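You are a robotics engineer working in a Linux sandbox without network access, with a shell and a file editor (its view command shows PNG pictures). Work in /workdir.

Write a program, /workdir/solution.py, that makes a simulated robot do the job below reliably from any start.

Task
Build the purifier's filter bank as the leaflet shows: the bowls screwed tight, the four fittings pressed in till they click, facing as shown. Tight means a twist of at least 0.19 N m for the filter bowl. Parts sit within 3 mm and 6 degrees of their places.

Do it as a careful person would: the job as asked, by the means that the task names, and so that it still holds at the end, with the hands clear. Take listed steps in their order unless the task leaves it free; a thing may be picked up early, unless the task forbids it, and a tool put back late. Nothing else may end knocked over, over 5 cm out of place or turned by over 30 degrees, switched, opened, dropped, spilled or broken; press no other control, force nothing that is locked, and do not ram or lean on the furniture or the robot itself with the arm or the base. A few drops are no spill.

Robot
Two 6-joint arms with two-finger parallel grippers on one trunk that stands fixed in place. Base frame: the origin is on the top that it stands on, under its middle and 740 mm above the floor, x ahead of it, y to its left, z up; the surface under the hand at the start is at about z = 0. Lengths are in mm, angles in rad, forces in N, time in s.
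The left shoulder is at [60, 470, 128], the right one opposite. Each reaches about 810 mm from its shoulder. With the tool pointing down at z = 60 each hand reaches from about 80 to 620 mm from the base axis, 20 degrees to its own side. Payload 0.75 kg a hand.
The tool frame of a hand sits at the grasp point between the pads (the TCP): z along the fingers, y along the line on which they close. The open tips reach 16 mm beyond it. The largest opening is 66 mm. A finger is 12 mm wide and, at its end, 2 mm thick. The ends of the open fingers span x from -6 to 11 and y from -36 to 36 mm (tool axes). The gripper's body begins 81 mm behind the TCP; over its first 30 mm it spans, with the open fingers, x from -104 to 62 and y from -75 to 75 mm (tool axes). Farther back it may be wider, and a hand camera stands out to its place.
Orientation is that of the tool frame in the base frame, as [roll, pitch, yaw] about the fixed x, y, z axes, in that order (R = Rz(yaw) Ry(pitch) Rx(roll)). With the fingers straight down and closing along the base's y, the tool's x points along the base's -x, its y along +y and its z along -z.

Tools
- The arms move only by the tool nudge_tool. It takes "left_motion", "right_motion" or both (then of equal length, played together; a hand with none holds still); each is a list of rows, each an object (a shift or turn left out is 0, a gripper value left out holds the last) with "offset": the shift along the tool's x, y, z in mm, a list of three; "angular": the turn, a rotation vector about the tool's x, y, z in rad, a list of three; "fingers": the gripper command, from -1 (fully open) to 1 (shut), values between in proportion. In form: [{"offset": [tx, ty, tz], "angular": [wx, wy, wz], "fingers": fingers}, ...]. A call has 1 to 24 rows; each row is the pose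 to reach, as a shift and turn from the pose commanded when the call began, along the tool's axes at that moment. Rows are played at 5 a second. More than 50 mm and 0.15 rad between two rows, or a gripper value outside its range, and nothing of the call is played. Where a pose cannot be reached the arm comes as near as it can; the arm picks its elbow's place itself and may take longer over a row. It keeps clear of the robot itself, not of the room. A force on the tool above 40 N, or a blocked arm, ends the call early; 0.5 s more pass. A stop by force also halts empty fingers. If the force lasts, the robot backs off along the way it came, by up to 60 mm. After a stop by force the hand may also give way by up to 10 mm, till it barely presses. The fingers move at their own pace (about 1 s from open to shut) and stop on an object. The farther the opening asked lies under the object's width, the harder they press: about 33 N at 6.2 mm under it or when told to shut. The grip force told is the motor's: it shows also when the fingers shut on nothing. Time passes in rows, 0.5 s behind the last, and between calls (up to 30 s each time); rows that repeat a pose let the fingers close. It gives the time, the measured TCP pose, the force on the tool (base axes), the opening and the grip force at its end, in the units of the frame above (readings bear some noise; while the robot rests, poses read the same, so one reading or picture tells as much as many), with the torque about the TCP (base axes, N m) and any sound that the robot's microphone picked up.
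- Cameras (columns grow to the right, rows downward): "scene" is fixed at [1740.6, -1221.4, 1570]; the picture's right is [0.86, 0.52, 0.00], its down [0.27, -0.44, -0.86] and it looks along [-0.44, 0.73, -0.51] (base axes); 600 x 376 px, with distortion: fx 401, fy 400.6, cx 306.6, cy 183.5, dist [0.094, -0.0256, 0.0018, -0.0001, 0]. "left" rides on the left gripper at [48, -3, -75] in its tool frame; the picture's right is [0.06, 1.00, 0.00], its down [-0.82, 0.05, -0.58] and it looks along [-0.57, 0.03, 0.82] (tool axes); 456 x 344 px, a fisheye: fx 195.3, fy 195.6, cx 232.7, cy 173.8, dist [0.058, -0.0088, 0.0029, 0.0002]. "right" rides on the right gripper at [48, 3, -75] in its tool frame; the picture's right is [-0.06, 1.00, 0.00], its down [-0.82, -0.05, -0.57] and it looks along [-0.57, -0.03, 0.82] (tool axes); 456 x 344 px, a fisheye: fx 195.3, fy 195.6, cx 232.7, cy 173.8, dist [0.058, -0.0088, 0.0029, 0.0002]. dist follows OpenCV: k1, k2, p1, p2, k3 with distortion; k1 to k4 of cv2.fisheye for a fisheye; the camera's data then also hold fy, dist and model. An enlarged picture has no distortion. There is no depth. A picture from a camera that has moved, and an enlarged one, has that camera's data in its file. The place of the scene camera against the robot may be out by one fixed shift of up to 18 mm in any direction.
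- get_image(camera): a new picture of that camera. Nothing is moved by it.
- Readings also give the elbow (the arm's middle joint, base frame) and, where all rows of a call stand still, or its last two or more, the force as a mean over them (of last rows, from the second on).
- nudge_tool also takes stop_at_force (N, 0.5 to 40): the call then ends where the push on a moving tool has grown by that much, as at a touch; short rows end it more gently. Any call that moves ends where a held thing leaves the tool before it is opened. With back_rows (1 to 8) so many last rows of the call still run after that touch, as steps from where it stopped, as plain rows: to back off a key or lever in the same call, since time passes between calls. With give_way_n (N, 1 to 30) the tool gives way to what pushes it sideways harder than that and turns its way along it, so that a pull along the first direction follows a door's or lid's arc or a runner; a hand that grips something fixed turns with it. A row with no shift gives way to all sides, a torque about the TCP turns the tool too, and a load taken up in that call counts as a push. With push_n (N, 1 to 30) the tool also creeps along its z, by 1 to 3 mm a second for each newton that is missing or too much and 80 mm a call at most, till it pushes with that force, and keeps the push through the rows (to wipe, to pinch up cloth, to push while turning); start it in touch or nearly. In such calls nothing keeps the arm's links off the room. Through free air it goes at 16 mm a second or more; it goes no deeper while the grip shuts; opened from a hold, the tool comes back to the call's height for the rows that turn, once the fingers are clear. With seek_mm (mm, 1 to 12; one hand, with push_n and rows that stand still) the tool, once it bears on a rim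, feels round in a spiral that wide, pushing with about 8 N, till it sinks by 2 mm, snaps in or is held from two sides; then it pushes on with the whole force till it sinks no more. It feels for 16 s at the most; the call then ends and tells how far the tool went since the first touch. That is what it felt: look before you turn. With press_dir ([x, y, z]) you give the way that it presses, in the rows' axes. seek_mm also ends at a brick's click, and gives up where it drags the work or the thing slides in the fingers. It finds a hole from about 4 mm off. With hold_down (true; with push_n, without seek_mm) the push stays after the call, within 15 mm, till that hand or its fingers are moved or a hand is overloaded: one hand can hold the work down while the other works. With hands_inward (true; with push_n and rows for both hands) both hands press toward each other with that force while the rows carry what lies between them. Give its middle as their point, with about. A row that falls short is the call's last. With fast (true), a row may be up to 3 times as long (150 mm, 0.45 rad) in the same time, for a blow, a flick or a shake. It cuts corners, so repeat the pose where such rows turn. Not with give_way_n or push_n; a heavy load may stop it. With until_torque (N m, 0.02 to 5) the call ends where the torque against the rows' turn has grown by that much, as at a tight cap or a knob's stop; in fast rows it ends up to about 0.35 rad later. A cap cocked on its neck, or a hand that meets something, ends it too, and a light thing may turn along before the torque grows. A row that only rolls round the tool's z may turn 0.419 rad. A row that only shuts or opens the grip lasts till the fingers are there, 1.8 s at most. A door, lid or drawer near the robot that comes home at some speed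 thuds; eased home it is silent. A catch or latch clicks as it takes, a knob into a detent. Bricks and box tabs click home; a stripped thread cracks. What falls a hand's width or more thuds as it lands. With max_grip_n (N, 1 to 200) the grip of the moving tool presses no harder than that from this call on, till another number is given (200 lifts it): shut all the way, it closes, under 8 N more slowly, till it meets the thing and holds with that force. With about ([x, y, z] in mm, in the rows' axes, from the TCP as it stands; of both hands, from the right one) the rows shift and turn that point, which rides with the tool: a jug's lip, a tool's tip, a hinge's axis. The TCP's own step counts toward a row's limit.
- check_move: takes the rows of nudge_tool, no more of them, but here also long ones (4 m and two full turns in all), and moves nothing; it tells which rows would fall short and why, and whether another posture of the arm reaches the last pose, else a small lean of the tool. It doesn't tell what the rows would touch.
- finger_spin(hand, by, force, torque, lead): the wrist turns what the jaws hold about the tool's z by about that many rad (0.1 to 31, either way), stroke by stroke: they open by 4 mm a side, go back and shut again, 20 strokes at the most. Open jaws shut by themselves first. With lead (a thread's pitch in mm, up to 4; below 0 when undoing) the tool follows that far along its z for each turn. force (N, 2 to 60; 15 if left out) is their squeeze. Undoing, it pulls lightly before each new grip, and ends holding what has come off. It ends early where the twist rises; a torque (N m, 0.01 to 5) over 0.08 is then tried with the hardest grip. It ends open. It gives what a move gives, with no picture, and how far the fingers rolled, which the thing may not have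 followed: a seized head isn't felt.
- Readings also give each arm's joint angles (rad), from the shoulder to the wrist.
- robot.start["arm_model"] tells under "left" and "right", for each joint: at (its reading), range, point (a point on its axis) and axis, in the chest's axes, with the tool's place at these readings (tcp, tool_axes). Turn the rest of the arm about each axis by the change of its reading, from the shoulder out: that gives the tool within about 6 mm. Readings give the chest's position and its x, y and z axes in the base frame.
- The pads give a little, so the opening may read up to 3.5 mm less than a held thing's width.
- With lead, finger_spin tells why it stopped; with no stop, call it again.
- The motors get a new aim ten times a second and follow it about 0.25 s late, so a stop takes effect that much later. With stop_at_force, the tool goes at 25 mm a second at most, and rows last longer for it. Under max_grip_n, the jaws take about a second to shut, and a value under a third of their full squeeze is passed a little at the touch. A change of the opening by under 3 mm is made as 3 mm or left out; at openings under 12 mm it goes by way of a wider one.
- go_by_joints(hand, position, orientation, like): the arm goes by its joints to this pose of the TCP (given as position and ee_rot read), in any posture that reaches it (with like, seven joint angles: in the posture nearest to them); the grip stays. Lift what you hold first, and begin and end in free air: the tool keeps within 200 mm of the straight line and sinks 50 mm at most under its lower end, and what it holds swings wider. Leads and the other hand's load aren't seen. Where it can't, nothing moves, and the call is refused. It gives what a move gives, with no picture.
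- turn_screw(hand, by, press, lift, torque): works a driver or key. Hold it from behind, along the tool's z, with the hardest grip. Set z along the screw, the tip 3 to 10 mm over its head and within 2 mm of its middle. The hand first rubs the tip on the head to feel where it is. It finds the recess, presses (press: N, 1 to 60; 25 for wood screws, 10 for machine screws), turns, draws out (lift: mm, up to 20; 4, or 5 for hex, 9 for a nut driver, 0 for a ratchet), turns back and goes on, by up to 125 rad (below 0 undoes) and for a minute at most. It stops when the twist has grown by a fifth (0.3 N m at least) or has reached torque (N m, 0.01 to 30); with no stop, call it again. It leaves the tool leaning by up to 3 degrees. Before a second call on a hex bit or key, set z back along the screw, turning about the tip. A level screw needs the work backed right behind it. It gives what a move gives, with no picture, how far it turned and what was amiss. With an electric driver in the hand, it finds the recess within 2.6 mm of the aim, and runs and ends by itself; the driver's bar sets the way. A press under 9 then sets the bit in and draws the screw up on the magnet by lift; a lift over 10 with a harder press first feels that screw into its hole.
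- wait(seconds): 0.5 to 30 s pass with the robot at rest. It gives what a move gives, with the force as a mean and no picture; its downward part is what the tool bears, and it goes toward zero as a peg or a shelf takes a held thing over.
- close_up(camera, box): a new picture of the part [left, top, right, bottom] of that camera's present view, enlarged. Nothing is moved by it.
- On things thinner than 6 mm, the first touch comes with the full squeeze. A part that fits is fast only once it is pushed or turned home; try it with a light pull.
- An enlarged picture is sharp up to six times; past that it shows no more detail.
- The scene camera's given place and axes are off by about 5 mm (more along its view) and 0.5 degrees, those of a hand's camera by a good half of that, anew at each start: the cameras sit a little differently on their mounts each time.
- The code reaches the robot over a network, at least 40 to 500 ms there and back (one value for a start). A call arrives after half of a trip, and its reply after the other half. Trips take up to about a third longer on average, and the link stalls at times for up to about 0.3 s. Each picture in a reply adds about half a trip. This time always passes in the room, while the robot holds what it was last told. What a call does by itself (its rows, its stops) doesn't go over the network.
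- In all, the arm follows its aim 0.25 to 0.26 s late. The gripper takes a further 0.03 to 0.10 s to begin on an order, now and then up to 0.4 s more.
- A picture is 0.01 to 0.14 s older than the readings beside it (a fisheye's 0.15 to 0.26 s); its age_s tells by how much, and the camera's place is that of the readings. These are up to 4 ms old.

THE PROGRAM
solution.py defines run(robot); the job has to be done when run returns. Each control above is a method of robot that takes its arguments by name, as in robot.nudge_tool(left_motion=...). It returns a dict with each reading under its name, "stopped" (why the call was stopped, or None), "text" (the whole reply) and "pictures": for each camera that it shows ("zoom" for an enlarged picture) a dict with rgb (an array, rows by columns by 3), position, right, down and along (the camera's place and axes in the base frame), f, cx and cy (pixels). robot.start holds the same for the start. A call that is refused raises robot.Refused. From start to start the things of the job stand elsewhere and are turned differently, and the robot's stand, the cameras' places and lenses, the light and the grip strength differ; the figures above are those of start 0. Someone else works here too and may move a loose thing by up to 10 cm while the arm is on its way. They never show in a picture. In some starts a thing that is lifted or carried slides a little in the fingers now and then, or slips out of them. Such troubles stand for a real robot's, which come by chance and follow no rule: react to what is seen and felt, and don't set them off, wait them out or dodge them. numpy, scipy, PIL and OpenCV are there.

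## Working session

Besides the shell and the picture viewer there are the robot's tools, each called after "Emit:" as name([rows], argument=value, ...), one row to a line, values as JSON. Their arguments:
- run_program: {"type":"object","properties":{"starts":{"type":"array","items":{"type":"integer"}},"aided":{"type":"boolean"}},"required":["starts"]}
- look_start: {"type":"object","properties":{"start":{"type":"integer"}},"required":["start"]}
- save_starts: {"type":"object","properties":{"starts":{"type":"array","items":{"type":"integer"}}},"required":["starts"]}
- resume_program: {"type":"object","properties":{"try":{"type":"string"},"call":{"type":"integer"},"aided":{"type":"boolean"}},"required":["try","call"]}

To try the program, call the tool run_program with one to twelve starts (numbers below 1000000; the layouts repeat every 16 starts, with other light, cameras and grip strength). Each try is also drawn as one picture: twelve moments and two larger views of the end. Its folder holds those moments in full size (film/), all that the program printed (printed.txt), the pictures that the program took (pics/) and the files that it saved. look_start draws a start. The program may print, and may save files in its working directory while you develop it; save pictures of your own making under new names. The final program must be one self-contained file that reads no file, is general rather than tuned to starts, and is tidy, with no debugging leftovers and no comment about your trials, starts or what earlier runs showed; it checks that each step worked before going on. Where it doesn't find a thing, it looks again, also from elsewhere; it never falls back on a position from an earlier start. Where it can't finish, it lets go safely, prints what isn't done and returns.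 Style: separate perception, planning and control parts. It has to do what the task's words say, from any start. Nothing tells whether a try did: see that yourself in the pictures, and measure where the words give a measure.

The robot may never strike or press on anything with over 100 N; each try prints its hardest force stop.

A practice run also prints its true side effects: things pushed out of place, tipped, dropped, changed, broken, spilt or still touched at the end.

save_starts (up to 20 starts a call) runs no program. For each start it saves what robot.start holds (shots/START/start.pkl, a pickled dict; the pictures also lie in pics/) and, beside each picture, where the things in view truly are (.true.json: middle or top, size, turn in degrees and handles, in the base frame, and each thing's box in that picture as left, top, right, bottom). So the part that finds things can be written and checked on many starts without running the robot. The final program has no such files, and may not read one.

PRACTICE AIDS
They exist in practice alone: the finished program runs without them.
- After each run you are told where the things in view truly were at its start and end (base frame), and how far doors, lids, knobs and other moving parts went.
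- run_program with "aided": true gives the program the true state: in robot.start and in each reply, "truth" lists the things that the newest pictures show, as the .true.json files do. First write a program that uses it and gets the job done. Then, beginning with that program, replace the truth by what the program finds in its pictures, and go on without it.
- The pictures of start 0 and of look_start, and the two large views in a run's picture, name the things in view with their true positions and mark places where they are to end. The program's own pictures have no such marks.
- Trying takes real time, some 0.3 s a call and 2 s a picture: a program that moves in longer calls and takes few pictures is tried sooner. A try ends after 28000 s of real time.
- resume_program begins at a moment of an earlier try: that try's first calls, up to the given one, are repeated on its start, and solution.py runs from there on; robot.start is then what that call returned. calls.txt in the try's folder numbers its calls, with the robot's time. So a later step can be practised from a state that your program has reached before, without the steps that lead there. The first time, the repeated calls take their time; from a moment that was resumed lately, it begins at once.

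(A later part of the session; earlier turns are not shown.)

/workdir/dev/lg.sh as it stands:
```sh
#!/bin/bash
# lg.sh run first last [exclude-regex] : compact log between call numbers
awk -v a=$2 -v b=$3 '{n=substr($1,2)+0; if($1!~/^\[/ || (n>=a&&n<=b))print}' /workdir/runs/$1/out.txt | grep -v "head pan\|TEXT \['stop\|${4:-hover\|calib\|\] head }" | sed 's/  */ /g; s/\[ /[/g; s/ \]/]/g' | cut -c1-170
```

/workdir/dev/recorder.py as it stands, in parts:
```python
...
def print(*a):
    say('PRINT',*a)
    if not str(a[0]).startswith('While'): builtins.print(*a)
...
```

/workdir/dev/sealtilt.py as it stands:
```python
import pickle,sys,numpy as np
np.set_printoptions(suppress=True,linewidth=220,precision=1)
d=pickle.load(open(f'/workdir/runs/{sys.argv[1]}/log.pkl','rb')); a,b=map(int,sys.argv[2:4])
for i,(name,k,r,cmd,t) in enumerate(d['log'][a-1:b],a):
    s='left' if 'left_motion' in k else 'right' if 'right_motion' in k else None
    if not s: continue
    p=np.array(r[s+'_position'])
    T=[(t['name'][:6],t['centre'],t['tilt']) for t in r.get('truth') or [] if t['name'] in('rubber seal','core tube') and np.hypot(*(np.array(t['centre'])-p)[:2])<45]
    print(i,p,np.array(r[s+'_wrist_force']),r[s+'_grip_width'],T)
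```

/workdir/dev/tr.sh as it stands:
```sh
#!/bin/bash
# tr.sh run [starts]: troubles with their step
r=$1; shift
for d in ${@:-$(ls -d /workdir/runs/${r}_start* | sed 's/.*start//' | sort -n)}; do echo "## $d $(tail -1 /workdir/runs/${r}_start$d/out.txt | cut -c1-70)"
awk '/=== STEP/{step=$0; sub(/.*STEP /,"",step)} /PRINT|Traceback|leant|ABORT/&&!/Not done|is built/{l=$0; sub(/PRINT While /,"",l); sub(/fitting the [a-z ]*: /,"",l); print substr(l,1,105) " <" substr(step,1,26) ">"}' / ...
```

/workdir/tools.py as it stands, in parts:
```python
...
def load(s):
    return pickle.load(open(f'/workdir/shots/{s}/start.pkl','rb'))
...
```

Emit:
run_program(starts=[32,65,58,67,53,54,55,57,59,45,46,63], aided=true)

```text
start 32: the program ran to its end; ended at 621 s after 402 calls; force stops 1, the hardest at 40 N; side effects: none; picture: runs/027_start32/film.png
truly, at the start (base frame, mm): filter head middle [419.0, -38.0, 24.0], turned 91.0 degrees; core tube middle [366.0, 185.0, 52.0], turned 92.0 degrees; rubber seal middle [446.0, 188.0, 9.0], turned 92.0 degrees; sediment cartridge middle [472.0, -255.0, 44.0], turned 90.0 degrees; end cap middle [550.0, -415.0, 11.0], turned 90.0 degrees; core tube middle [363.0, 265.0, 52.0], turned 92.0 degrees; rubber seal middle [443.0, 268.0, 9.0], turned 92.0 degrees; carbon cartridge middle [472.0, -415.0, 44.0], turned 90.0 degrees; end cap middle [550.0, -335.0, 11.0], turned 90.0 degrees; core tube middle [361.0, 345.0, 52.0], turned 92.0 degrees; rubber seal middle [441.0, 348.0, 9.0], turned 92.0 degrees; mineral cartridge middle [472.0, -335.0, 44.0], turned 90.0 degrees; end cap middle [550.0, -255.0, 11.0], turned 90.0 degrees; filter bowl middle [398.0, -527.0, 28.0], turned 58.0 degrees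; filter bowl middle [385.0, -335.0, 60.0], turned 90.0 degrees; filter bowl middle [385.0, -255.0, 60.0], turned 90.0 degrees
truly, at the end (base frame, mm): filter head middle [418.0, -37.0, 24.0], turned 91.0 degrees; core tube middle [401.0, -119.0, 73.0], turned 4.0 degrees; rubber seal middle [400.0, -120.0, 30.0], turned 4.0 degrees; sediment cartridge middle [472.0, -255.0, 44.0], turned 90.0 degrees; end cap middle [550.0, -415.0, 11.0], turned 90.0 degrees; core tube middle [364.0, 96.0, 39.0], turned -87.0 degrees; rubber seal middle [373.0, 137.0, 22.0], turned -33.0 degrees; carbon cartridge middle [472.0, -415.0, 44.0], turned 90.0 degrees; end cap middle [550.0, -335.0, 11.0], turned 90.0 degrees; core tube middle [399.0, 45.0, 73.0], turned 60.0 degrees; rubber seal middle [439.0, 350.0, 9.0], turned 92.0 degrees; mineral cartridge middle [472.0, -335.0, 44.0], turned 90.0 degrees; end cap middle [550.0, -255.0, 11.0], turned 90.0 degrees; filter bowl middle [398.0, -527.0, 28.0], turned 58.0 degrees; filter bowl middle [385.0, -335.0, 60.0], turned 90.0 degrees; filter bowl middle [385.0, -255.0, 60.0], turned 90.0 degrees
Giving up: the rubber seal is not found.
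Not done: rubber seal (socket 2), rubber seal (socket 3), mineral cartridge (socket 3), carbon cartridge (socket 2), sediment cartridge (socket 1), end cap (socket 3), end cap (socket 2), end cap (socket 1), filter bowl (socket 3), filter bowl (socket 2), filter bowl (socket 1), blue inlet elbow (port 1), yellow outlet elbow (port 4), pressure gauge (port 2), red stopper (port 3).

start 65: the program ran to its end; ended at 1991 s after 1255 calls; force stops 2, the hardest at 44 N; side effects: none; picture: runs/027_start65/film.png
truly, at the start (base frame, mm): filter head middle [511.0, 25.0, 24.0], turned 94.0 degrees; core tube middle [404.0, 249.0, 52.0], turned 89.0 degrees; rubber seal middle [484.0, 248.0, 9.0], turned 89.0 degrees; sediment cartridge middle [518.0, -207.0, 44.0], turned 89.0 degrees; end cap middle [594.0, -368.0, 11.0], turned 89.0 degrees; core tube middle [406.0, 329.0, 52.0], turned 89.0 degrees; rubber seal middle [486.0, 328.0, 9.0], turned 89.0 degrees; carbon cartridge middle [516.0, -367.0, 44.0], turned 89.0 degrees; end cap middle [595.0, -288.0, 11.0], turned 89.0 degrees; core tube middle [408.0, 409.0, 52.0], turned 89.0 degrees; mineral cartridge middle [517.0, -287.0, 44.0], turned 89.0 degrees; end cap middle [596.0, -208.0, 11.0], turned 89.0 degrees; filter bowl middle [542.0, -488.0, 28.0], turned 48.0 degrees; filter bowl middle [430.0, -286.0, 60.0], turned 89.0 degrees; filter bowl middle [431.0, -206.0, 60.0], turned 89.0 degrees; inlet elbow middle [573.0, 403.0, 25.0], turned 89.0 degrees
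truly, at the end (base frame, mm): filter head middle [507.0, 30.0, 24.0], turned 95.0 degrees; core tube middle [497.0, -53.0, 73.0], turned 32.0 degrees; sediment cartridge middle [498.0, -53.0, 73.0], turned 122.0 degrees; end cap middle [497.0, -54.0, 120.0], turned 131.0 degrees; core tube middle [489.0, 29.0, 73.0], turned 59.0 degrees; carbon cartridge middle [490.0, 29.0, 74.0], turned 104.0 degrees; end cap middle [490.0, 28.0, 120.0], turned 144.0 degrees; core tube middle [482.0, 110.0, 73.0], turned 43.0 degrees; mineral cartridge middle [481.0, 111.0, 74.0], turned 73.0 degrees; end cap middle [483.0, 110.0, 120.0], turned 94.0 degrees; filter bowl middle [496.0, -53.0, 81.0], turned 145.0 degrees; filter bowl middle [489.0, 28.0, 81.0], turned -41.0 degrees; filter bowl middle [482.0, 110.0, 81.0], turned -21.0 degrees; inlet elbow middle [563.0, -96.0, 45.0], turned 95.0 degrees; outlet elbow middle [540.0, 164.0, 45.0], turned 95.0 degrees; pressure gauge middle [555.0, -7.0, 57.0], turned 95.0 degrees
The filter bank is built.

start 58: the program ran to its end; ended at 1626 s after 1268 calls; force stops 5, the hardest at 50 N; side effects: none; picture: runs/027_start58/film.png
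truly, at the start (base frame, mm): filter head middle [453.0, 23.0, 24.0], turned 88.0 degrees; core tube middle [423.0, 260.0, 52.0], turned 89.0 degrees; rubber seal middle [503.0, 258.0, 9.0], turned 89.0 degrees; sediment cartridge middle [522.0, -205.0, 44.0], turned 90.0 degrees; end cap middle [600.0, -365.0, 11.0], turned 90.0 degrees; core tube middle [425.0, 340.0, 52.0], turned 89.0 degrees; rubber seal middle [505.0, 338.0, 9.0], turned 89.0 degrees; carbon cartridge middle [522.0, -365.0, 44.0], turned 90.0 degrees; end cap middle [600.0, -285.0, 11.0], turned 90.0 degrees; core tube middle [427.0, 420.0, 52.0], turned 89.0 degrees; rubber seal middle [507.0, 418.0, 9.0], turned 89.0 degrees; mineral cartridge middle [522.0, -285.0, 44.0], turned 90.0 degrees; end cap middle [600.0, -205.0, 11.0], turned 90.0 degrees; filter bowl middle [458.0, -489.0, 28.0], turned -169.0 degrees; filter bowl middle [435.0, -285.0, 60.0], turned 90.0 degrees; filter bowl middle [435.0, -205.0, 60.0], turned 90.0 degrees
truly, at the end (base frame, mm): filter head middle [449.0, 32.0, 24.0], turned 88.0 degrees; rubber seal middle [427.0, -50.0, 29.0], turned 9.0 degrees; sediment cartridge middle [428.0, -49.0, 73.0], turned 119.0 degrees; end cap middle [427.0, -49.0, 120.0], turned 128.0 degrees; core tube middle [430.0, 33.0, 73.0], turned 43.0 degrees; carbon cartridge middle [429.0, 33.0, 74.0], turned 99.0 degrees; end cap middle [431.0, 33.0, 120.0], turned 128.0 degrees; core tube middle [434.0, 114.0, 73.0], turned 49.0 degrees; mineral cartridge middle [435.0, 115.0, 74.0], turned 68.0 degrees; end cap middle [435.0, 115.0, 120.0], turned 88.0 degrees; filter bowl middle [427.0, -49.0, 81.0], turned 120.0 degrees; filter bowl middle [431.0, 33.0, 81.0], turned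 -79.0 degrees; filter bowl middle [434.0, 114.0, 81.0], turned -20.0 degrees; inlet elbow middle [488.0, -101.0, 45.0], turned 87.0 degrees; outlet elbow middle [499.0, 160.0, 45.0], turned 88.0 degrees; pressure gauge middle [492.0, -11.0, 57.0], turned 87.0 degrees
The filter bank is built.

start 67: the program ran to its end; ended at 2201 s after 1341 calls; force stops 2, the hardest at 40 N; side effects: none; picture: runs/027_start67/film.png
truly, at the start (base frame, mm): filter head middle [461.0, -33.0, 24.0], turned 89.0 degrees; core tube middle [417.0, 189.0, 52.0], turned 90.0 degrees; rubber seal middle [497.0, 189.0, 9.0], turned 90.0 degrees; sediment cartridge middle [522.0, -255.0, 44.0], turned 90.0 degrees; end cap middle [600.0, -415.0, 11.0], turned 90.0 degrees; core tube middle [417.0, 269.0, 52.0], turned 90.0 degrees; carbon cartridge middle [522.0, -415.0, 44.0], turned 90.0 degrees; end cap middle [600.0, -335.0, 11.0], turned 90.0 degrees; core tube middle [416.0, 349.0, 52.0], turned 90.0 degrees; rubber seal middle [496.0, 349.0, 9.0], turned 90.0 degrees; mineral cartridge middle [522.0, -335.0, 44.0], turned 90.0 degrees; end cap middle [600.0, -255.0, 11.0], turned 90.0 degrees; filter bowl middle [442.0, -431.0, 60.0], turned 49.0 degrees; filter bowl middle [435.0, -335.0, 60.0], turned 90.0 degrees; filter bowl middle [435.0, -255.0, 60.0], turned 90.0 degrees; outlet elbow middle [582.0, 242.0, 25.0], turned 90.0 degrees
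truly, at the end (base frame, mm): filter head middle [420.0, -42.0, 24.0], turned 89.0 degrees; core tube middle [400.0, -124.0, 73.0], turned -9.0 degrees; rubber seal middle [400.0, -124.0, 30.0], turned 110.0 degrees; sediment cartridge middle [400.0, -124.0, 74.0], turned 123.0 degrees; end cap middle [402.0, -41.0, 121.0], turned 126.0 degrees; carbon cartridge middle [401.0, -42.0, 74.0], turned 127.0 degrees; end cap middle [401.0, -123.0, 120.0], turned 118.0 degrees; rubber seal middle [402.0, 42.0, 30.0], turned 54.0 degrees; mineral cartridge middle [402.0, 41.0, 74.0], turned 24.0 degrees; end cap middle [402.0, 41.0, 120.0], turned 98.0 degrees; filter bowl middle [401.0, -123.0, 81.0], turned -94.0 degrees; filter bowl middle [402.0, -41.0, 81.0], turned -61.0 degrees; filter bowl middle [403.0, 41.0, 81.0], turned -117.0 degrees; inlet elbow middle [463.0, -173.0, 45.0], turned 88.0 degrees; outlet elbow middle [466.0, 89.0, 45.0], turned 90.0 degrees; pressure gauge middle [464.0, -83.0, 57.0], turned 89.0 degrees

start 53: the program ran to its end; ended at 1733 s after 1327 calls; force stops 2, the hardest at 44 N; side effects: none; picture: runs/027_start53/film.png
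truly, at the start (base frame, mm): filter head middle [461.0, -27.0, 24.0], turned 101.0 degrees; core tube middle [435.0, 218.0, 52.0], turned 86.0 degrees; sediment cartridge middle [522.0, -255.0, 44.0], turned 90.0 degrees; end cap middle [600.0, -415.0, 11.0], turned 90.0 degrees; core tube middle [441.0, 298.0, 52.0], turned 86.0 degrees; carbon cartridge middle [522.0, -415.0, 44.0], turned 90.0 degrees; end cap middle [600.0, -335.0, 11.0], turned 90.0 degrees; core tube middle [447.0, 378.0, 52.0], turned 86.0 degrees; mineral cartridge middle [522.0, -335.0, 44.0], turned 90.0 degrees; end cap middle [600.0, -255.0, 11.0], turned 90.0 degrees; filter bowl middle [452.0, -431.0, 60.0], turned -104.0 degrees; filter bowl middle [435.0, -335.0, 60.0], turned 90.0 degrees; filter bowl middle [435.0, -255.0, 60.0], turned 90.0 degrees; outlet elbow middle [603.0, 258.0, 25.0], turned 86.0 degrees; pressure gauge middle [608.0, 315.0, 37.0], turned 86.0 degrees; flush stopper middle [599.0, 198.0, 21.0], turned 86.0 degrees
truly, at the end (base frame, mm): filter head middle [459.0, -17.0, 24.0], turned 99.0 degrees; core tube middle [454.0, -101.0, 73.0], turned -16.0 degrees; sediment cartridge middle [454.0, -100.0, 74.0], turned 131.0 degrees; end cap middle [454.0, -101.0, 120.0], turned 138.0 degrees; core tube middle [441.0, -19.0, 73.0], turned 60.0 degrees; carbon cartridge middle [442.0, -19.0, 74.0], turned -91.0 degrees; end cap middle [441.0, -20.0, 120.0], turned 138.0 degrees; core tube middle [428.0, 62.0, 73.0], turned 36.0 degrees; rubber seal middle [428.0, 62.0, 30.0], turned 35.0 degrees; mineral cartridge middle [429.0, 62.0, 74.0], turned 38.0 degrees; end cap middle [429.0, 61.0, 120.0], turned 108.0 degrees; filter bowl middle [454.0, -101.0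, 81.0], turned 132.0 degrees; filter bowl middle [441.0, -20.0, 81.0], turned -55.0 degrees; filter bowl middle [428.0, 61.0, 81.0], turned -11.0 degrees; inlet elbow middle [524.0, -139.0, 45.0], turned 99.0 degrees; outlet elbow middle [482.0, 119.0, 45.0], turned 99.0 degrees
The filter bank is built.

start 54: the program ran to its end; ended at 1581 s after 1220 calls; force stops 2, the hardest at 43 N; side effects: none; picture: runs/027_start54/film.png
truly, at the start (base frame, mm): filter head middle [485.0, 16.0, 24.0], turned 84.0 degrees; core tube middle [424.0, 267.0, 52.0], turned 83.0 degrees; rubber seal middle [503.0, 257.0, 9.0], turned 83.0 degrees; sediment cartridge middle [505.0, -220.0, 44.0], turned 91.0 degrees; end cap middle [585.0, -379.0, 11.0], turned 91.0 degrees; core tube middle [433.0, 346.0, 52.0], turned 83.0 degrees; rubber seal middle [513.0, 337.0, 9.0], turned 83.0 degrees; carbon cartridge middle [507.0, -380.0, 44.0], turned 91.0 degrees; end cap middle [584.0, -299.0, 11.0], turned 91.0 degrees; core tube middle [443.0, 426.0, 52.0], turned 83.0 degrees; mineral cartridge middle [506.0, -300.0, 44.0], turned 91.0 degrees; end cap middle [582.0, -219.0, 11.0], turned 91.0 degrees; filter bowl middle [421.0, -382.0, 60.0], turned 91.0 degrees; filter bowl middle [419.0, -302.0, 60.0], turned 91.0 degrees; filter bowl middle [418.0, -222.0, 60.0], turned 91.0 degrees; inlet elbow middle [607.0, 403.0, 25.0], turned 83.0 degrees
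truly, at the end (base frame, mm): filter head middle [480.0, 15.0, 24.0], turned 83.0 degrees; core tube middle [452.0, -65.0, 73.0], turned 15.0 degrees; sediment cartridge middle [452.0, -64.0, 73.0], turned 115.0 degrees; end cap middle [452.0, -65.0, 120.0], turned 124.0 degrees; core tube middle [462.0, 17.0, 73.0], turned 50.0 degrees; rubber seal middle [470.0, 99.0, 30.0], turned 43.0 degrees; carbon cartridge middle [461.0, 18.0, 74.0], turned 43.0 degrees; end cap middle [462.0, 17.0, 121.0], turned 133.0 degrees; core tube middle [471.0, 99.0, 73.0], turned 43.0 degrees; mineral cartridge middle [472.0, 100.0, 74.0], turned 38.0 degrees; end cap middle [471.0, 98.0, 120.0], turned 84.0 degrees; filter bowl middle [462.0, 17.0, 81.0], turned -91.0 degrees; filter bowl middle [453.0, -64.0, 81.0], turned -66.0 degrees; filter bowl middle [471.0, 99.0, 81.0], turned -26.0 degrees; inlet elbow middle [510.0, -120.0, 45.0], turned 83.0 degrees; outlet elbow middle [540.0, 140.0, 45.0], turned 84.0 degrees
The filter bank is built.

start 55: the program ran to its end; ended at 2208 s after 1290 calls; force stops 0; side effects: none; picture: runs/027_start55/film.png
truly, at the start (base frame, mm): filter head middle [501.0, 13.0, 24.0], turned 95.0 degrees; core tube middle [440.0, 251.0, 52.0], turned 92.0 degrees; sediment cartridge middle [522.0, -205.0, 44.0], turned 90.0 degrees; end cap middle [600.0, -365.0, 11.0], turned 90.0 degrees; core tube middle [437.0, 331.0, 52.0], turned 92.0 degrees; carbon cartridge middle [522.0, -365.0, 44.0], turned 90.0 degrees; end cap middle [600.0, -285.0, 11.0], turned 90.0 degrees; core tube middle [433.0, 410.0, 52.0], turned 92.0 degrees; mineral cartridge middle [522.0, -285.0, 44.0], turned 90.0 degrees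; end cap middle [600.0, -205.0, 11.0], turned 90.0 degrees; filter bowl middle [378.0, -523.0, 28.0], turned -110.0 degrees; filter bowl middle [435.0, -285.0, 60.0], turned 90.0 degrees; filter bowl middle [435.0, -205.0, 60.0], turned 90.0 degrees; pressure gauge middle [600.0, 368.0, 37.0], turned 92.0 degrees; flush stopper middle [605.0, 250.0, 21.0], turned 92.0 degrees; filter leaflet middle [218.0, 95.0, 133.0], turned 86.0 degrees
truly, at the end (base frame, mm): filter head middle [412.0, 20.0, 24.0], turned 91.0 degrees; core tube middle [395.0, -63.0, 73.0], turned 94.0 degrees; sediment cartridge middle [396.0, -63.0, 74.0], turned 121.0 degrees; end cap middle [395.0, -63.0, 120.0], turned 127.0 degrees; core tube middle [394.0, 20.0, 73.0], turned 50.0 degrees; carbon cartridge middle [394.0, 20.0, 74.0], turned 120.0 degrees; end cap middle [394.0, 20.0, 120.0], turned 116.0 degrees; core tube middle [393.0, 102.0, 73.0], turned 53.0 degrees; mineral cartridge middle [393.0, 103.0, 74.0], turned 49.0 degrees; end cap middle [392.0, 102.0, 120.0], turned 79.0 degrees; filter bowl middle [394.0, -63.0, 81.0], turned -66.0 degrees; filter bowl middle [393.0, 101.0, 81.0], turned -101.0 degrees; filter bowl middle [394.0, 19.0, 81.0], turned -115.0 degrees; inlet elbow middle [458.0, -111.0, 45.0], turned 90.0 degrees; outlet elbow middle [455.0, 151.0, 45.0], turned 91.0 degrees; pressure gauge middle [457.0, -21.0, 57.0], turned 91.0 degrees

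start 57: the program ran to its end; ended at 1732 s after 1255 calls; force stops 0; side effects: none; picture: runs/027_start57/film.png
truly, at the start (base frame, mm): filter head middle [534.0, 19.0, 24.0], turned 94.0 degrees; core tube middle [454.0, 252.0, 52.0], turned 93.0 degrees; sediment cartridge middle [522.0, -205.0, 44.0], turned 90.0 degrees; end cap middle [600.0, -365.0, 11.0], turned 90.0 degrees; core tube middle [450.0, 332.0, 52.0], turned 93.0 degrees; rubber seal middle [530.0, 336.0, 9.0], turned 93.0 degrees; carbon cartridge middle [522.0, -365.0, 44.0], turned 90.0 degrees; end cap middle [600.0, -285.0, 11.0], turned 90.0 degrees; core tube middle [447.0, 412.0, 52.0], turned 93.0 degrees; rubber seal middle [526.0, 415.0, 9.0], turned 93.0 degrees; mineral cartridge middle [522.0, -285.0, 44.0], turned 90.0 degrees; end cap middle [600.0, -205.0, 11.0], turned 90.0 degrees; filter bowl middle [482.0, -506.0, 28.0], turned -176.0 degrees; filter bowl middle [435.0, -285.0, 60.0], turned 90.0 degrees; filter bowl middle [435.0, -205.0, 60.0], turned 90.0 degrees; outlet elbow middle [616.0, 312.0, 25.0], turned 93.0 degrees
truly, at the end (base frame, mm): filter head middle [528.0, 8.0, 24.0], turned 94.0 degrees; core tube middle [516.0, -75.0, 73.0], turned 103.0 degrees; sediment cartridge middle [517.0, -74.0, 74.0], turned 124.0 degrees; end cap middle [515.0, -75.0, 120.0], turned 133.0 degrees; core tube middle [506.0, 89.0, 73.0], turned 70.0 degrees; carbon cartridge middle [509.0, 7.0, 74.0], turned 130.0 degrees; end cap middle [510.0, 6.0, 121.0], turned 131.0 degrees; core tube middle [510.0, 6.0, 73.0], turned 64.0 degrees; mineral cartridge middle [506.0, 90.0, 74.0], turned 74.0 degrees; end cap middle [506.0, 89.0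, 120.0], turned 105.0 degrees; filter bowl middle [516.0, -75.0, 81.0], turned 128.0 degrees; filter bowl middle [510.0, 7.0, 81.0], turned -85.0 degrees; filter bowl middle [505.0, 89.0, 81.0], turned -12.0 degrees; inlet elbow middle [582.0, -119.0, 45.0], turned 93.0 degrees; outlet elbow middle [565.0, 142.0, 45.0], turned 94.0 degrees; pressure gauge middle [576.0, -30.0, 57.0], turned 94.0 degrees
The filter bank is built.

start 59: the program ran to its end; ended at 1779 s after 1358 calls; force stops 2, the hardest at 47 N; side effects: none; picture: runs/027_start59/film.png
truly, at the start (base frame, mm): filter head middle [454.0, 20.0, 24.0], turned 88.0 degrees; core tube middle [364.0, 262.0, 52.0], turned 85.0 degrees; rubber seal middle [443.0, 255.0, 9.0], turned 85.0 degrees; sediment cartridge middle [472.0, -205.0, 44.0], turned 90.0 degrees; end cap middle [550.0, -365.0, 11.0], turned 90.0 degrees; core tube middle [370.0, 341.0, 52.0], turned 85.0 degrees; rubber seal middle [450.0, 335.0, 9.0], turned 85.0 degrees; carbon cartridge middle [472.0, -365.0, 44.0], turned 90.0 degrees; end cap middle [550.0, -285.0, 11.0], turned 90.0 degrees; core tube middle [376.0, 421.0, 52.0], turned 85.0 degrees; rubber seal middle [456.0, 415.0, 9.0], turned 85.0 degrees; mineral cartridge middle [472.0, -285.0, 44.0], turned 90.0 degrees; end cap middle [550.0, -205.0, 11.0], turned 90.0 degrees; filter bowl middle [425.0, -488.0, 28.0], turned -179.0 degrees; filter bowl middle [385.0, -285.0, 60.0], turned 90.0 degrees; filter bowl middle [385.0, -205.0, 60.0], turned 90.0 degrees
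truly, at the end (base frame, mm): filter head middle [449.0, 32.0, 24.0], turned 88.0 degrees; core tube middle [428.0, -50.0, 73.0], turned 88.0 degrees; rubber seal middle [428.0, -50.0, 30.0], turned 88.0 degrees; sediment cartridge middle [429.0, -51.0, 74.0], turned 118.0 degrees; end cap middle [428.0, -50.0, 120.0], turned 126.0 degrees; core tube middle [434.0, 114.0, 73.0], turned 52.0 degrees; rubber seal middle [430.0, 33.0, 30.0], turned 41.0 degrees; carbon cartridge middle [432.0, 32.0, 74.0], turned 137.0 degrees; end cap middle [432.0, 32.0, 120.0], turned 129.0 degrees; core tube middle [431.0, 32.0, 73.0], turned 41.0 degrees; rubber seal middle [434.0, 115.0, 30.0], turned 51.0 degrees; mineral cartridge middle [434.0, 114.0, 74.0], turned 45.0 degrees; end cap middle [434.0, 115.0, 120.0], turned 71.0 degrees; filter bowl middle [428.0, -50.0, 81.0], turned 121.0 degrees; filter bowl middle [431.0, 32.0, 81.0], turned -48.0 degrees; filter bowl middle [434.0, 114.0, 81.0], turned -21.0 degrees
Giving up: fitting the red stopper does not work out.
Not done: red stopper (port 3).

start 45: the program ran to its end; ended at 893 s after 520 calls; force stops 0; side effects: none; picture: runs/027_start45/film.png
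truly, at the start (base frame, mm): filter head middle [513.0, 20.0, 24.0], turned 80.0 degrees; core tube middle [439.0, 260.0, 52.0], turned 85.0 degrees; rubber seal middle [519.0, 253.0, 9.0], turned 85.0 degrees; sediment cartridge middle [522.0, -205.0, 44.0], turned 90.0 degrees; end cap middle [600.0, -365.0, 11.0], turned 90.0 degrees; core tube middle [446.0, 340.0, 52.0], turned 85.0 degrees; rubber seal middle [526.0, 333.0, 9.0], turned 85.0 degrees; carbon cartridge middle [522.0, -365.0, 44.0], turned 90.0 degrees; end cap middle [600.0, -285.0, 11.0], turned 90.0 degrees; core tube middle [454.0, 420.0, 52.0], turned 85.0 degrees; rubber seal middle [533.0, 412.0, 9.0], turned 85.0 degrees; mineral cartridge middle [522.0, -285.0, 44.0], turned 90.0 degrees; end cap middle [600.0, -205.0, 11.0], turned 90.0 degrees; filter bowl middle [458.0, -458.0, 28.0], turned 179.0 degrees; filter bowl middle [435.0, -285.0, 60.0], turned 90.0 degrees; filter bowl middle [435.0, -205.0, 60.0], turned 90.0 degrees
truly, at the end (base frame, mm): filter head middle [506.0, 25.0, 24.0], turned 80.0 degrees; core tube middle [462.0, -28.0, 73.0], turned 68.0 degrees; rubber seal middle [475.0, -55.0, 40.0], turned -58.0 degrees; sediment cartridge middle [522.0, -205.0, 44.0], turned 90.0 degrees; end cap middle [600.0, -365.0, 11.0], turned 90.0 degrees; core tube middle [488.0, 28.0, 73.0], turned 53.0 degrees; rubber seal middle [476.0, -66.0, 41.0], turned 25.0 degrees; carbon cartridge middle [522.0, -365.0, 44.0], turned 90.0 degrees; end cap middle [600.0, -285.0, 11.0], turned 90.0 degrees; core tube middle [502.0, 109.0, 73.0], turned 39.0 degrees; rubber seal middle [528.0, 413.0, 9.0], turned 85.0 degrees; mineral cartridge middle [522.0, -285.0, 44.0],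 turned 90.0 degrees; end cap middle [600.0, -205.0, 11.0], turned 90.0 degrees; filter bowl middle [458.0, -458.0, 28.0], turned 179.0 degrees; filter bowl middle [435.0, -285.0, 60.0], turned 90.0 degrees; filter bowl middle [435.0, -205.0, 60.0], turned 90.0 degrees
Giving up: the rubber seal is not found.
Not done: rubber seal (socket 1), rubber seal (socket 2), rubber seal (socket 3), mineral cartridge (socket 3), carbon cartridge (socket 2), sediment cartridge (socket 1), end cap (socket 3), end cap (socket 2), end cap (socket 1), filter bowl (socket 3), filter bowl (socket 2), filter bowl (socket 1), blue inlet elbow (port 1), yellow outlet elbow (port 4), pressure gauge (port 2), red stopper (port 3).

start 46: the program ran to its end; ended at 461 s after 317 calls; force stops 0; side effects: none; picture: runs/027_start46/film.png
truly, at the start (base frame, mm): filter head middle [404.0, -28.0, 24.0], turned 92.0 degrees; core tube middle [359.0, 208.0, 52.0], turned 89.0 degrees; rubber seal middle [439.0, 206.0, 9.0], turned 89.0 degrees; sediment cartridge middle [472.0, -255.0, 44.0], turned 90.0 degrees; end cap middle [550.0, -415.0, 11.0], turned 90.0 degrees; core tube middle [360.0, 288.0, 52.0], turned 89.0 degrees; rubber seal middle [440.0, 286.0, 9.0], turned 89.0 degrees; carbon cartridge middle [472.0, -415.0, 44.0], turned 90.0 degrees; end cap middle [550.0, -335.0, 11.0], turned 90.0 degrees; core tube middle [361.0, 368.0, 52.0], turned 89.0 degrees; rubber seal middle [441.0, 366.0, 9.0], turned 89.0 degrees; mineral cartridge middle [472.0, -335.0, 44.0], turned 90.0 degrees; end cap middle [550.0, -255.0, 11.0], turned 90.0 degrees; filter bowl middle [425.0, -516.0, 28.0], turned -29.0 degrees; filter bowl middle [385.0, -335.0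, 60.0], turned 90.0 degrees; filter bowl middle [385.0, -255.0, 60.0], turned 90.0 degrees
truly, at the end (base frame, mm): filter head middle [404.0, -30.0, 24.0], turned 92.0 degrees; core tube middle [390.0, -113.0, 73.0], turned -6.0 degrees; rubber seal middle [389.0, -112.0, 38.0], turned 18.0 degrees; sediment cartridge middle [472.0, -255.0, 44.0], turned 90.0 degrees; end cap middle [550.0, -415.0, 11.0], turned 90.0 degrees; core tube middle [386.0, -31.0, 73.0], turned 60.0 degrees; rubber seal middle [465.0, 288.0, 9.0], turned 92.0 degrees; carbon cartridge middle [472.0, -415.0, 44.0], turned 90.0 degrees; end cap middle [550.0, -335.0, 11.0], turned 90.0 degrees; core tube middle [383.0, 51.0, 73.0], turned 59.0 degrees; rubber seal middle [462.0, 368.0, 9.0], turned 92.0 degrees; mineral cartridge middle [472.0, -335.0, 44.0], turned 90.0 degrees; end cap middle [550.0, -255.0, 11.0], turned 90.0 degrees; filter bowl middle [425.0, -516.0, 28.0], turned -29.0 degrees; filter bowl middle [385.0, -335.0, 60.0], turned 90.0 degrees; filter bowl middle [385.0, -255.0, 60.0], turned 90.0 degrees
Giving up: fitting the rubber seal does not work out.
Not done: rubber seal (socket 1), rubber seal (socket 2), rubber seal (socket 3), mineral cartridge (socket 3), carbon cartridge (socket 2), sediment cartridge (socket 1), end cap (socket 3), end cap (socket 2), end cap (socket 1), filter bowl (socket 3), filter bowl (socket 2), filter bowl (socket 1), blue inlet elbow (port 1), yellow outlet elbow (port 4), pressure gauge (port 2), red stopper (port 3).

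start 63: the program ran to its end; ended at 1872 s after 1246 calls; force stops 0; side effects: none; picture: runs/027_start63/film.png
truly, at the start (base frame, mm): filter head middle [443.0, 27.0, 24.0], turned 93.0 degrees; core tube middle [440.0, 261.0, 52.0], turned 93.0 degrees; rubber seal middle [520.0, 265.0, 9.0], turned 93.0 degrees; sediment cartridge middle [511.0, -227.0, 44.0], turned 92.0 degrees; end cap middle [593.0, -384.0, 11.0], turned 92.0 degrees; core tube middle [435.0, 341.0, 52.0], turned 93.0 degrees; rubber seal middle [515.0, 345.0, 9.0], turned 93.0 degrees; carbon cartridge middle [515.0, -387.0, 44.0], turned 92.0 degrees; end cap middle [591.0, -304.0, 11.0], turned 92.0 degrees; core tube middle [430.0, 420.0, 52.0], turned 93.0 degrees; rubber seal middle [510.0, 425.0, 9.0], turned 93.0 degrees; mineral cartridge middle [513.0, -307.0, 44.0], turned 92.0 degrees; end cap middle [589.0, -224.0, 11.0], turned 92.0 degrees; filter bowl middle [447.0, -482.0, 28.0], turned -135.0 degrees; filter bowl middle [426.0, -309.0, 60.0], turned 92.0 degrees; filter bowl middle [424.0, -229.0, 60.0], turned 92.0 degrees
truly, at the end (base frame, mm): filter head middle [439.0, 25.0, 24.0], turned 94.0 degrees; rubber seal middle [426.0, -59.0, 30.0], turned 21.0 degrees; sediment cartridge middle [426.0, -58.0, 74.0], turned 127.0 degrees; end cap middle [426.0, -58.0, 120.0], turned 135.0 degrees; core tube middle [420.0, 24.0, 73.0], turned 74.0 degrees; rubber seal middle [416.0, 105.0, 30.0], turned 59.0 degrees; carbon cartridge middle [422.0, 24.0, 74.0], turned 110.0 degrees; end cap middle [421.0, 23.0, 120.0], turned 136.0 degrees; core tube middle [416.0, 105.0, 73.0], turned 59.0 degrees; mineral cartridge middle [415.0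, 106.0, 74.0], turned 75.0 degrees; end cap middle [416.0, 105.0, 120.0], turned 99.0 degrees; filter bowl middle [421.0, 24.0, 81.0], turned 40.0 degrees; filter bowl middle [426.0, -58.0, 81.0], turned -31.0 degrees; filter bowl middle [415.0, 105.0, 81.0], turned -111.0 degrees; inlet elbow middle [492.0, -103.0, 45.0], turned 94.0 degrees; outlet elbow middle [475.0, 158.0, 45.0], turned 94.0 degrees
The filter bank is built.
```

```bash
cd /workdir && ls runs | tail -26 | tr '\n' ' ' && cp -r src src_ctx10 && N=12 bash dev/tr.sh 027 | cut -c1-150
```

```text
024_start30 024_start31 025_start17 025_start32 025_start34 025_start35 025_start37 025_start38 025_start39 025_start41 025_start43 025_start45 025_start46 025_start47 027_start32 027_start45 027_start46 027_start53 027_start54 027_start55 027_start57 027_start58 027_start59 027_start63 027_start65 027_start67 ## 32 [402 621s] real time 1285 cpu 75 pictures 149
[294 429s] the rubber seal is not where it should be. <rubber seal 0.0 True>
[401 618s] PRINT Giving up: the rubber seal is not found. <rubber seal 0.0 True>
## 45 [520 893s] real time 1539 cpu 92 pictures 201
[239 395s] stopped in row 5 (left hand): the held thing left the tool; the commanded pose is now the meas <rubber seal -82.0 True>
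[288 462s] the rubber seal is not where it should be. <rubber seal -82.0 True>
[397 653s] the rubber seal is not where it should be. <rubber seal -82.0 True>
[504 858s] PRINT Giving up: the rubber seal is not found. <rubber seal -82.0 True>
## 46 [317 461s] real time 1064 cpu 83 pictures 98
[205 305s] stopped in row 4 (left hand): the held thing left the tool; the commanded pose is now the meas <rubber seal -82.0 True>
[219 328s] the left hand has met something. <rubber seal -82.0 True>
[227 340s] the left hand has met something. <rubber seal -82.0 True>
[235 351s] the left hand has met something. <rubber seal -82.0 True>
[244 364s] the left hand has met something. <rubber seal -82.0 True>
[255 378s] the left hand has met something. <rubber seal -82.0 True>
[265 391s] the left hand has met something. <rubber seal -82.0 True>
[316 456s] PRINT Giving up: fitting the rubber seal does not work out. <rubber seal -82.0 True>
## 53 [1327 1733s] real time 5768 cpu 136 pictures 331
[443 588s] stopped in row 2 (left hand): the force on the tool passed its limit at 44 N (the readings are <rubber seal 82.0 True>
[1248 1614s] the red stopper does not go onto its seat. <red stopper 41.0 True>
## 54 [1220 1581s] real time 5186 cpu 126 pictures 312
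## 55 [1290 2207s] real time 6500 cpu 148 pictures 363
[376 656s] the rubber seal is not where it should be. <rubber seal 82.0 True>
[1136 1916s] the pressure gauge was hard to see. <pressure gauge -41.0 True>
[1203 2032s] the red stopper is not where it should be. <red stopper 41.0 True>
[1290 2207s] ABORTED <red stopper 41.0 True>
## 57 [1255 1732s] real time 5267 cpu 129 pictures 321
## 58 [1268 1626s] real time 5210 cpu 135 pictures 334
## 59 [1358 1779s] real time 5425 cpu 144 pictures 341
[1254 1644s] the red stopper is not where it should be. <red stopper 41.0 True>
[1279 1677s] the left hand has met something. <red stopper 41.0 True>
[1286 1685s] the left hand has met something. <red stopper 41.0 True>
[1296 1696s] the left hand has met something. <red stopper 41.0 True>
[1303 1704s] the left hand has met something. <red stopper 41.0 True>
[1314 1716s] the left hand has met something. <red stopper 41.0 True>
[1322 1725s] the left hand has met something. <red stopper 41.0 True>
[1328 1732s] the left hand has met something. <red stopper 41.0 True>
[1338 1742s] the left hand has met something. <red stopper 41.0 True>
[1339 1744s] PRINT Giving up: fitting the red stopper does not work out. <red stopper 41.0 True>
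## 63 [1246 1872s] real time 6247 cpu 143 pictures 330
[611 897s] the filter bowl is not where it should be. <filter bowl 82.0 True>
[629 927s] stopped in row 5 (right hand): the held thing left the tool; the commanded pose is now the mea <filter bowl 82.0 True>
## 65 [1255 1991s] real time 6616 cpu 140 pictures 324
[96 204s] the pressure gauge was hard to see. <pressure gauge -41.0 False>
[796 1246s] stopped in row 5 (right hand): the held thing left the tool; the commanded pose is now the me <filter bowl 0.0 True>
## 67 [1341 2200s] real time 6694 cpu 148 pictures 352
[1014 1641s] the filter bowl is not where it should be. <filter bowl -82.0 True>
[1305 2118s] the red stopper is not where it should be. <red stopper 41.0 True>
[1326 2168s] there is no way to get the red stopper to its seat. <red stopper 41.0 True>
[1333 2184s] the red stopper is not where it should be. <red stopper 41.0 True>
[1341 2200s] ABORTED <red stopper 41.0 True>
```

```bash
cd /workdir && bash dev/lg.sh 027_start32 258 294 'calib\|\] head \|  fit\|hover' | cut -c1-130; python3 dev/sealtilt.py 027_start32 270 284 | cut -c1-170
```

```text
[258 387s] loose rubber seal 84 [-1.5 1. -0.9 -0.1 0.1 -0.]
[260 389s] loose rubber seal 85 [0.3 0.1 -0.2 -0. 0.1 0.]
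[264 394s] at grasp [0.2 -0.1 0.9]
[265 396s] gripped 4.6 32.8 [1.1 -0.6 3.6]
[267 397s] load rubber seal 86 [-0.7 0.7 0.1 0.7 0.2 -0.2]
[269 402s] load rubber seal 87 [0.1 -0. -0. 0.1 -0.1 -0.]
[272 404s] load rubber seal 89 [0. 0. 0.1 -0.1 0.1 0.]
[276 408s] push 0.0 [0.9 -0.1 119.7] lag 1.3 aside [0. 0.] F [0.5, -0.8, 4.3] 4.6 
[277 409s] push 0.5 [1.7 -0.1 117.5] lag 3.5 aside [-0.4 0.1] F [1.3, -2.9, 9.0] 4.6 
[278 411s] push 1.8 [-0.2 0.2 117.3] lag 3.3 aside [-1.3 0.1] F [-0.1, -1.3, 9.3] 4.6 
[279 412s] push 4.8 [0.1 0.1 117.1] lag 3.1 aside [-1.2 0.] F [0.9, -3.7, 12.0] 4.6 
[280 414s] push 7.8 [0. 0.3 114.1] lag 0.1 aside [-1.2 -0.] F [-0.3, -2.5, 12.8] 4.6 
[285 418s] seated rubber seal 92 None
[288 420s] seated rubber seal 94 None
[291 425s] seated rubber seal 96 None
[294 429s] seated rubber seal 98 None
[294 429s] PRINT While fitting the rubber seal: the rubber seal is not where it should be.
271 [389.7 -37.  159.7] [-1.1  3.4 -1.3] 4.6 [('core t', [400.0, -37.0, 73.0], 0), ('rubber', [399.0, -37.0, 136.0], 1)]
274 [390.  -37.7 157.5] [ 4.3 -6.4  1.2] 4.6 [('core t', [400.0, -37.0, 73.0], 0), ('rubber', [399.0, -38.0, 134.0], 0)]
275 [389.5 -36.6 154.1] [ 2.  -1.5  0.1] 4.6 [('core t', [400.0, -37.0, 73.0], 0), ('rubber', [398.0, -37.0, 130.0], 0)]
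276 [390.  -37.  147.8] [ 0.5 -0.8  4.3] 4.6 [('core t', [400.0, -38.0, 73.0], 0), ('rubber', [399.0, -38.0, 124.0], 1)]
277 [390.6 -37.4 145.7] [ 1.3 -2.9  9. ] 4.6 [('core t', [400.0, -38.0, 73.0], 0), ('rubber', [399.0, -38.0, 122.0], 1)]
278 [389.9 -35.7 145.5] [-0.1 -1.3  9.3] 4.6 [('core t', [400.0, -37.0, 73.0], 1), ('rubber', [399.0, -37.0, 122.0], 1)]
279 [389.9 -35.9 145.3] [ 0.9 -3.7 12. ] 4.6 [('core t', [400.0, -37.0, 73.0], 1), ('rubber', [399.0, -37.0, 122.0], 1)]
280 [390.1 -35.9 142.3] [-0.3 -2.5 12.8] 4.6 [('core t', [400.0, -37.0, 73.0], 1), ('rubber', [399.0, -37.0, 119.0], 4)]
281 [390.4 -35.9 142.3] [ 0.3 -1.3  1. ] 4.6 [('core t', [400.0, -37.0, 73.0], 0), ('rubber', [399.0, -37.0, 119.0], 4)]
282 [388.3 -37.2 142.7] [-0.3 -1.   0. ] 16.5 [('core t', [401.0, -36.0, 73.0], 2), ('rubber', [402.0, -35.0, 119.0], 3)]
283 [373.2 -16.7 189. ] [ 4.5 -6.  -0.2] 16.6 [('core t', [390.0, -18.0, 120.0], 4), ('rubber', [388.0, -15.0, 166.0], 5)]
```

```bash
cd /workdir && bash dev/lg.sh 027_start45 228 288 'calib\|\] head \|  fit' | cut -c1-130; python3 dev/sealtilt.py 027_start45 262 278 | cut -c1-170
```

```text
[231 380s] seated core tube 77 (([-0.7, 0.5, 26.5]), ([0.2, 0.1]), 'yaw', -50.0)
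[231 380s] === STEP rubber seal -82.0 True
[231 380s] MOVE 1.3 left [520. 260. 4.] -> (-17.0, -82.0) hd/lean [-60, 33]
[233 386s] loose rubber seal 78 [-3.3 -1. 0.4 -0.1 0.1 0.]
[235 388s] loose rubber seal 79 [0.3 0.1 0. -0.3 0.1 0.]
[237 391s] at grasp [-0.4 0.4 -0.5]
[238 392s] gripped 6.5 33.1 [0.5 -0.2 -0.5]
[239 395s] STOPPED nudge_tool stopped in row 5 (left hand): the held thing left the tool; the commanded pose is now the measured o
[239 395s] PRINT While fitting the rubber seal: stopped in row 5 (left hand): the held thing left the tool; the commanded pose is 
[246 405s] found rubber seal 1 [((0.76), ([520., 262., 4.]), (1.0))]
[248 408s] loose rubber seal 82 [0.4 -0.2 0.3 0. -0.1 0.]
[248 408s] MOVE 1.3 left [520. 262. 4.] -> (-17.0, -82.0) hd/lean [-60, 33]
[250 414s] loose rubber seal 83 [0. -1. -0.2 -0.1 0.1 -0.]
[252 416s] loose rubber seal 84 [1.2 -0.4 0.2 -0.3 -0. 0.]
[256 422s] at grasp [0.4 0.1 0.1]
[257 423s] gripped 5.8 33.2 [0.2 0.1 0.2]
[259 425s] load rubber seal 85 [0.9 0.5 -0.6 -0.5 -0.8 0.2]
[261 429s] load rubber seal 86 [-0. -0. -0. 0.5 -0.3 -0.2]
[264 432s] load rubber seal 88 [0. -0. -0. 0.1 0.1 -0.]
[266 434s] hover 7 [0.6 -1. 7.6]
[267 435s] hover 4 [-0.3 -1. 2.8]
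[268 436s] hover 3 [-0. 0.9 2.5]
[269 437s] hover 3 [-1.4 0. 1.9]
[270 439s] push 0.0 [2.4 -0.3 121.6] lag 6.3 aside [0. 0.] F [1.5, -2.1, 7.9] 5.8 
[271 440s] push 2.3 [2.5 -0.5 121.6] lag 7.6 aside [-1.2 0.1] F [3.1, -6.3, 15.2] 5.8 
[272 442s] push 5.3 [1.2 -0.2 121.4] lag 7.4 aside [-2.4 0.4] F [2.8, -2.8, 16.8] 5.8 
[273 443s] push 8.3 [0.6 0.1 121.5] lag 7.5 aside [-3. 0.5] F [3.3, -5.4, 19.0] 5.8 
[274 445s] push 10.0 [1.1 0.2 121.4] lag 7.4 aside [-3.3 0.4] F [4.2, -5.9, 23.4] 5.8 
[279 450s] seated rubber seal 91 None
[282 453s] seated rubber seal 93 None
[285 457s] seated rubber seal 95 None
[288 462s] seated rubber seal 97 None
[288 462s] PRINT While fitting the rubber seal: the rubber seal is not where it should be.
263 [411.9 -52.  158. ] [0.5 0.8 0. ] 5.8 [('core t', [398.0, -41.0, 73.0], 0), ('rubber', [405.0, -57.0, 139.0], 1)]
266 [410.9 -52.3 151.4] [ 5.1 -6.1  1.2] 5.8 [('core t', [398.0, -41.0, 73.0], 0), ('rubber', [405.0, -57.0, 133.0], 1)]
267 [410.3 -51.7 146.6] [ 3.2 -4.   1.3] 5.8 [('core t', [398.0, -41.0, 73.0], 0), ('rubber', [404.0, -56.0, 128.0], 1)]
268 [411.9 -50.8 146.3] [-0.9  1.1  1.2] 5.8 [('core t', [398.0, -41.0, 73.0], 0), ('rubber', [406.0, -55.0, 127.0], 1)]
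269 [410.5 -50.4 145.8] [-0.2  1.4 -0.3] 5.8 [('core t', [398.0, -41.0, 73.0], 0), ('rubber', [404.0, -54.0, 127.0], 2)]
270 [412.2 -53.2 144.3] [ 1.5 -2.1  7.9] 5.8 [('core t', [398.0, -42.0, 73.0], 1), ('rubber', [406.0, -57.0, 125.0], 0)]
271 [411.9 -53.3 144.2] [ 3.1 -6.3 15.2] 5.8 [('core t', [398.0, -42.0, 73.0], 1), ('rubber', [406.0, -57.0, 126.0], 0)]
272 [411.3 -52.1 144. ] [ 2.8 -2.8 16.8] 5.8 [('core t', [398.0, -41.0, 73.0], 0), ('rubber', [406.0, -56.0, 125.0], 0)]
273 [411.1 -51.5 144.2] [ 3.3 -5.4 19. ] 5.8 [('core t', [398.0, -41.0, 73.0], 0), ('rubber', [405.0, -56.0, 125.0], 1)]
274 [411.4 -51.8 144.1] [ 4.2 -5.9 23.4] 5.8 [('core t', [398.0, -41.0, 73.0], 0), ('rubber', [406.0, -56.0, 125.0], 1)]
275 [411.4 -51.1 144.2] [-1.2  0.6 -1.3] 5.8 [('core t', [398.0, -41.0, 73.0], 0), ('rubber', [405.0, -55.0, 125.0], 1)]
276 [411.3 -51.9 144.4] [ 1.9 -1.7  0.8] 16.9 [('core t', [391.0, -32.0, 73.0], 17), ('rubber', [409.0, -57.0, 40.0], 126)]
277 [397.  -31.7 189. ] [ 4.7 -7.1  0.7] 16.9 [('core t', [391.0, -32.0, 73.0], 17), ('rubber', [409.0, -57.0, 40.0], 126)]
```

```bash
cd /workdir && grep -n "STEP" runs/027_start45/out.txt | head -8 | cut -c1-70; python3 - <<'E'
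import pickle,numpy as np
d=pickle.load(open('runs/027_start45/log.pkl','rb')); last=None
for i,(name,k,r,cmd,t) in enumerate(d['log'][:266],1):
    T=r.get('truth') or []
    h=[t for t in T if t['name']=='filter head']; u=[t for t in T if t['name']=='core tube' and t['centre'][1]<-10]
    cur=([t['centre'] for t in h],[(t['centre'],t['tilt']) for t in u])
    if u and cur!=last: print(i,name[:5],'L' if 'left_motion' in k else 'R' if 'right_motion' in k else '',cur,np.round(r['left_position']) if 'left_position' in r else '')
    last=cur if u else last
E
```

```text
27:[50 92s] === STEP blue inlet elbow -123.0 False
74:[112 219s] === STEP pressure gauge -41.0 False
101:[144 264s] === STEP core tube -82.0 True
131:[174 304s] === STEP core tube 0.0 True
160:[204 345s] === STEP core tube 82.0 True
185:[231 380s] === STEP rubber seal -82.0 True
340:[504 858s] === STEP tidy
156 nudge L ([[425.0, 26.0, 24.0]], [([401.0, -50.0, 104.0], 1)]) [400. -59. 140.]
159 nudge L ([[425.0, 26.0, 24.0]], [([405.0, -54.0, 101.0], 2)]) [402. -61. 136.]
162 nudge L ([[425.0, 26.0, 24.0]], [([399.0, -47.0, 104.0], 3)]) [399. -56. 140.]
163 nudge L ([[425.0, 26.0, 24.0]], [([400.0, -48.0, 103.0], 3)]) [400. -57. 138.]
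164 nudge L ([[425.0, 26.0, 24.0]], [([399.0, -47.0, 101.0], 3)]) [400. -57. 136.]
165 nudge L ([[425.0, 26.0, 24.0]], [([399.0, -47.0, 91.0], 5)]) [399. -57. 126.]
166 nudge L ([[425.0, 26.0, 24.0]], [([399.0, -46.0, 76.0], 6)]) [399. -58. 110.]
167 nudge L ([[425.0, 26.0, 24.0]], [([400.0, -46.0, 74.0], 6)]) [400. -57. 109.]
169 nudge L ([[425.0, 26.0, 24.0]], [([399.0, -46.0, 74.0], 6)]) [399. -57. 108.]
170 nudge L ([[425.0, 26.0, 24.0]], [([399.0, -45.0, 74.0], 6)]) [399. -56. 109.]
171 nudge L ([[425.0, 26.0, 24.0]], [([399.0, -42.0, 73.0], 2)]) [400. -57. 109.]
172 nudge L ([[425.0, 26.0, 24.0]], [([399.0, -42.0, 73.0], 1)]) [387. -31. 154.]
173 close  ([[425.0, 26.0, 24.0]], [([397.0, -41.0, 73.0], 1)]) 
174 close  ([[425.0, 26.0, 24.0]], [([398.0, -41.0, 73.0], 0)]) 
227 nudge L ([[426.0, 26.0, 24.0]], [([398.0, -41.0, 73.0], 0)]) [408. 107. 110.]
228 nudge L ([[425.0, 26.0, 24.0]], [([398.0, -41.0, 73.0], 0)]) [408. 107. 110.]
```

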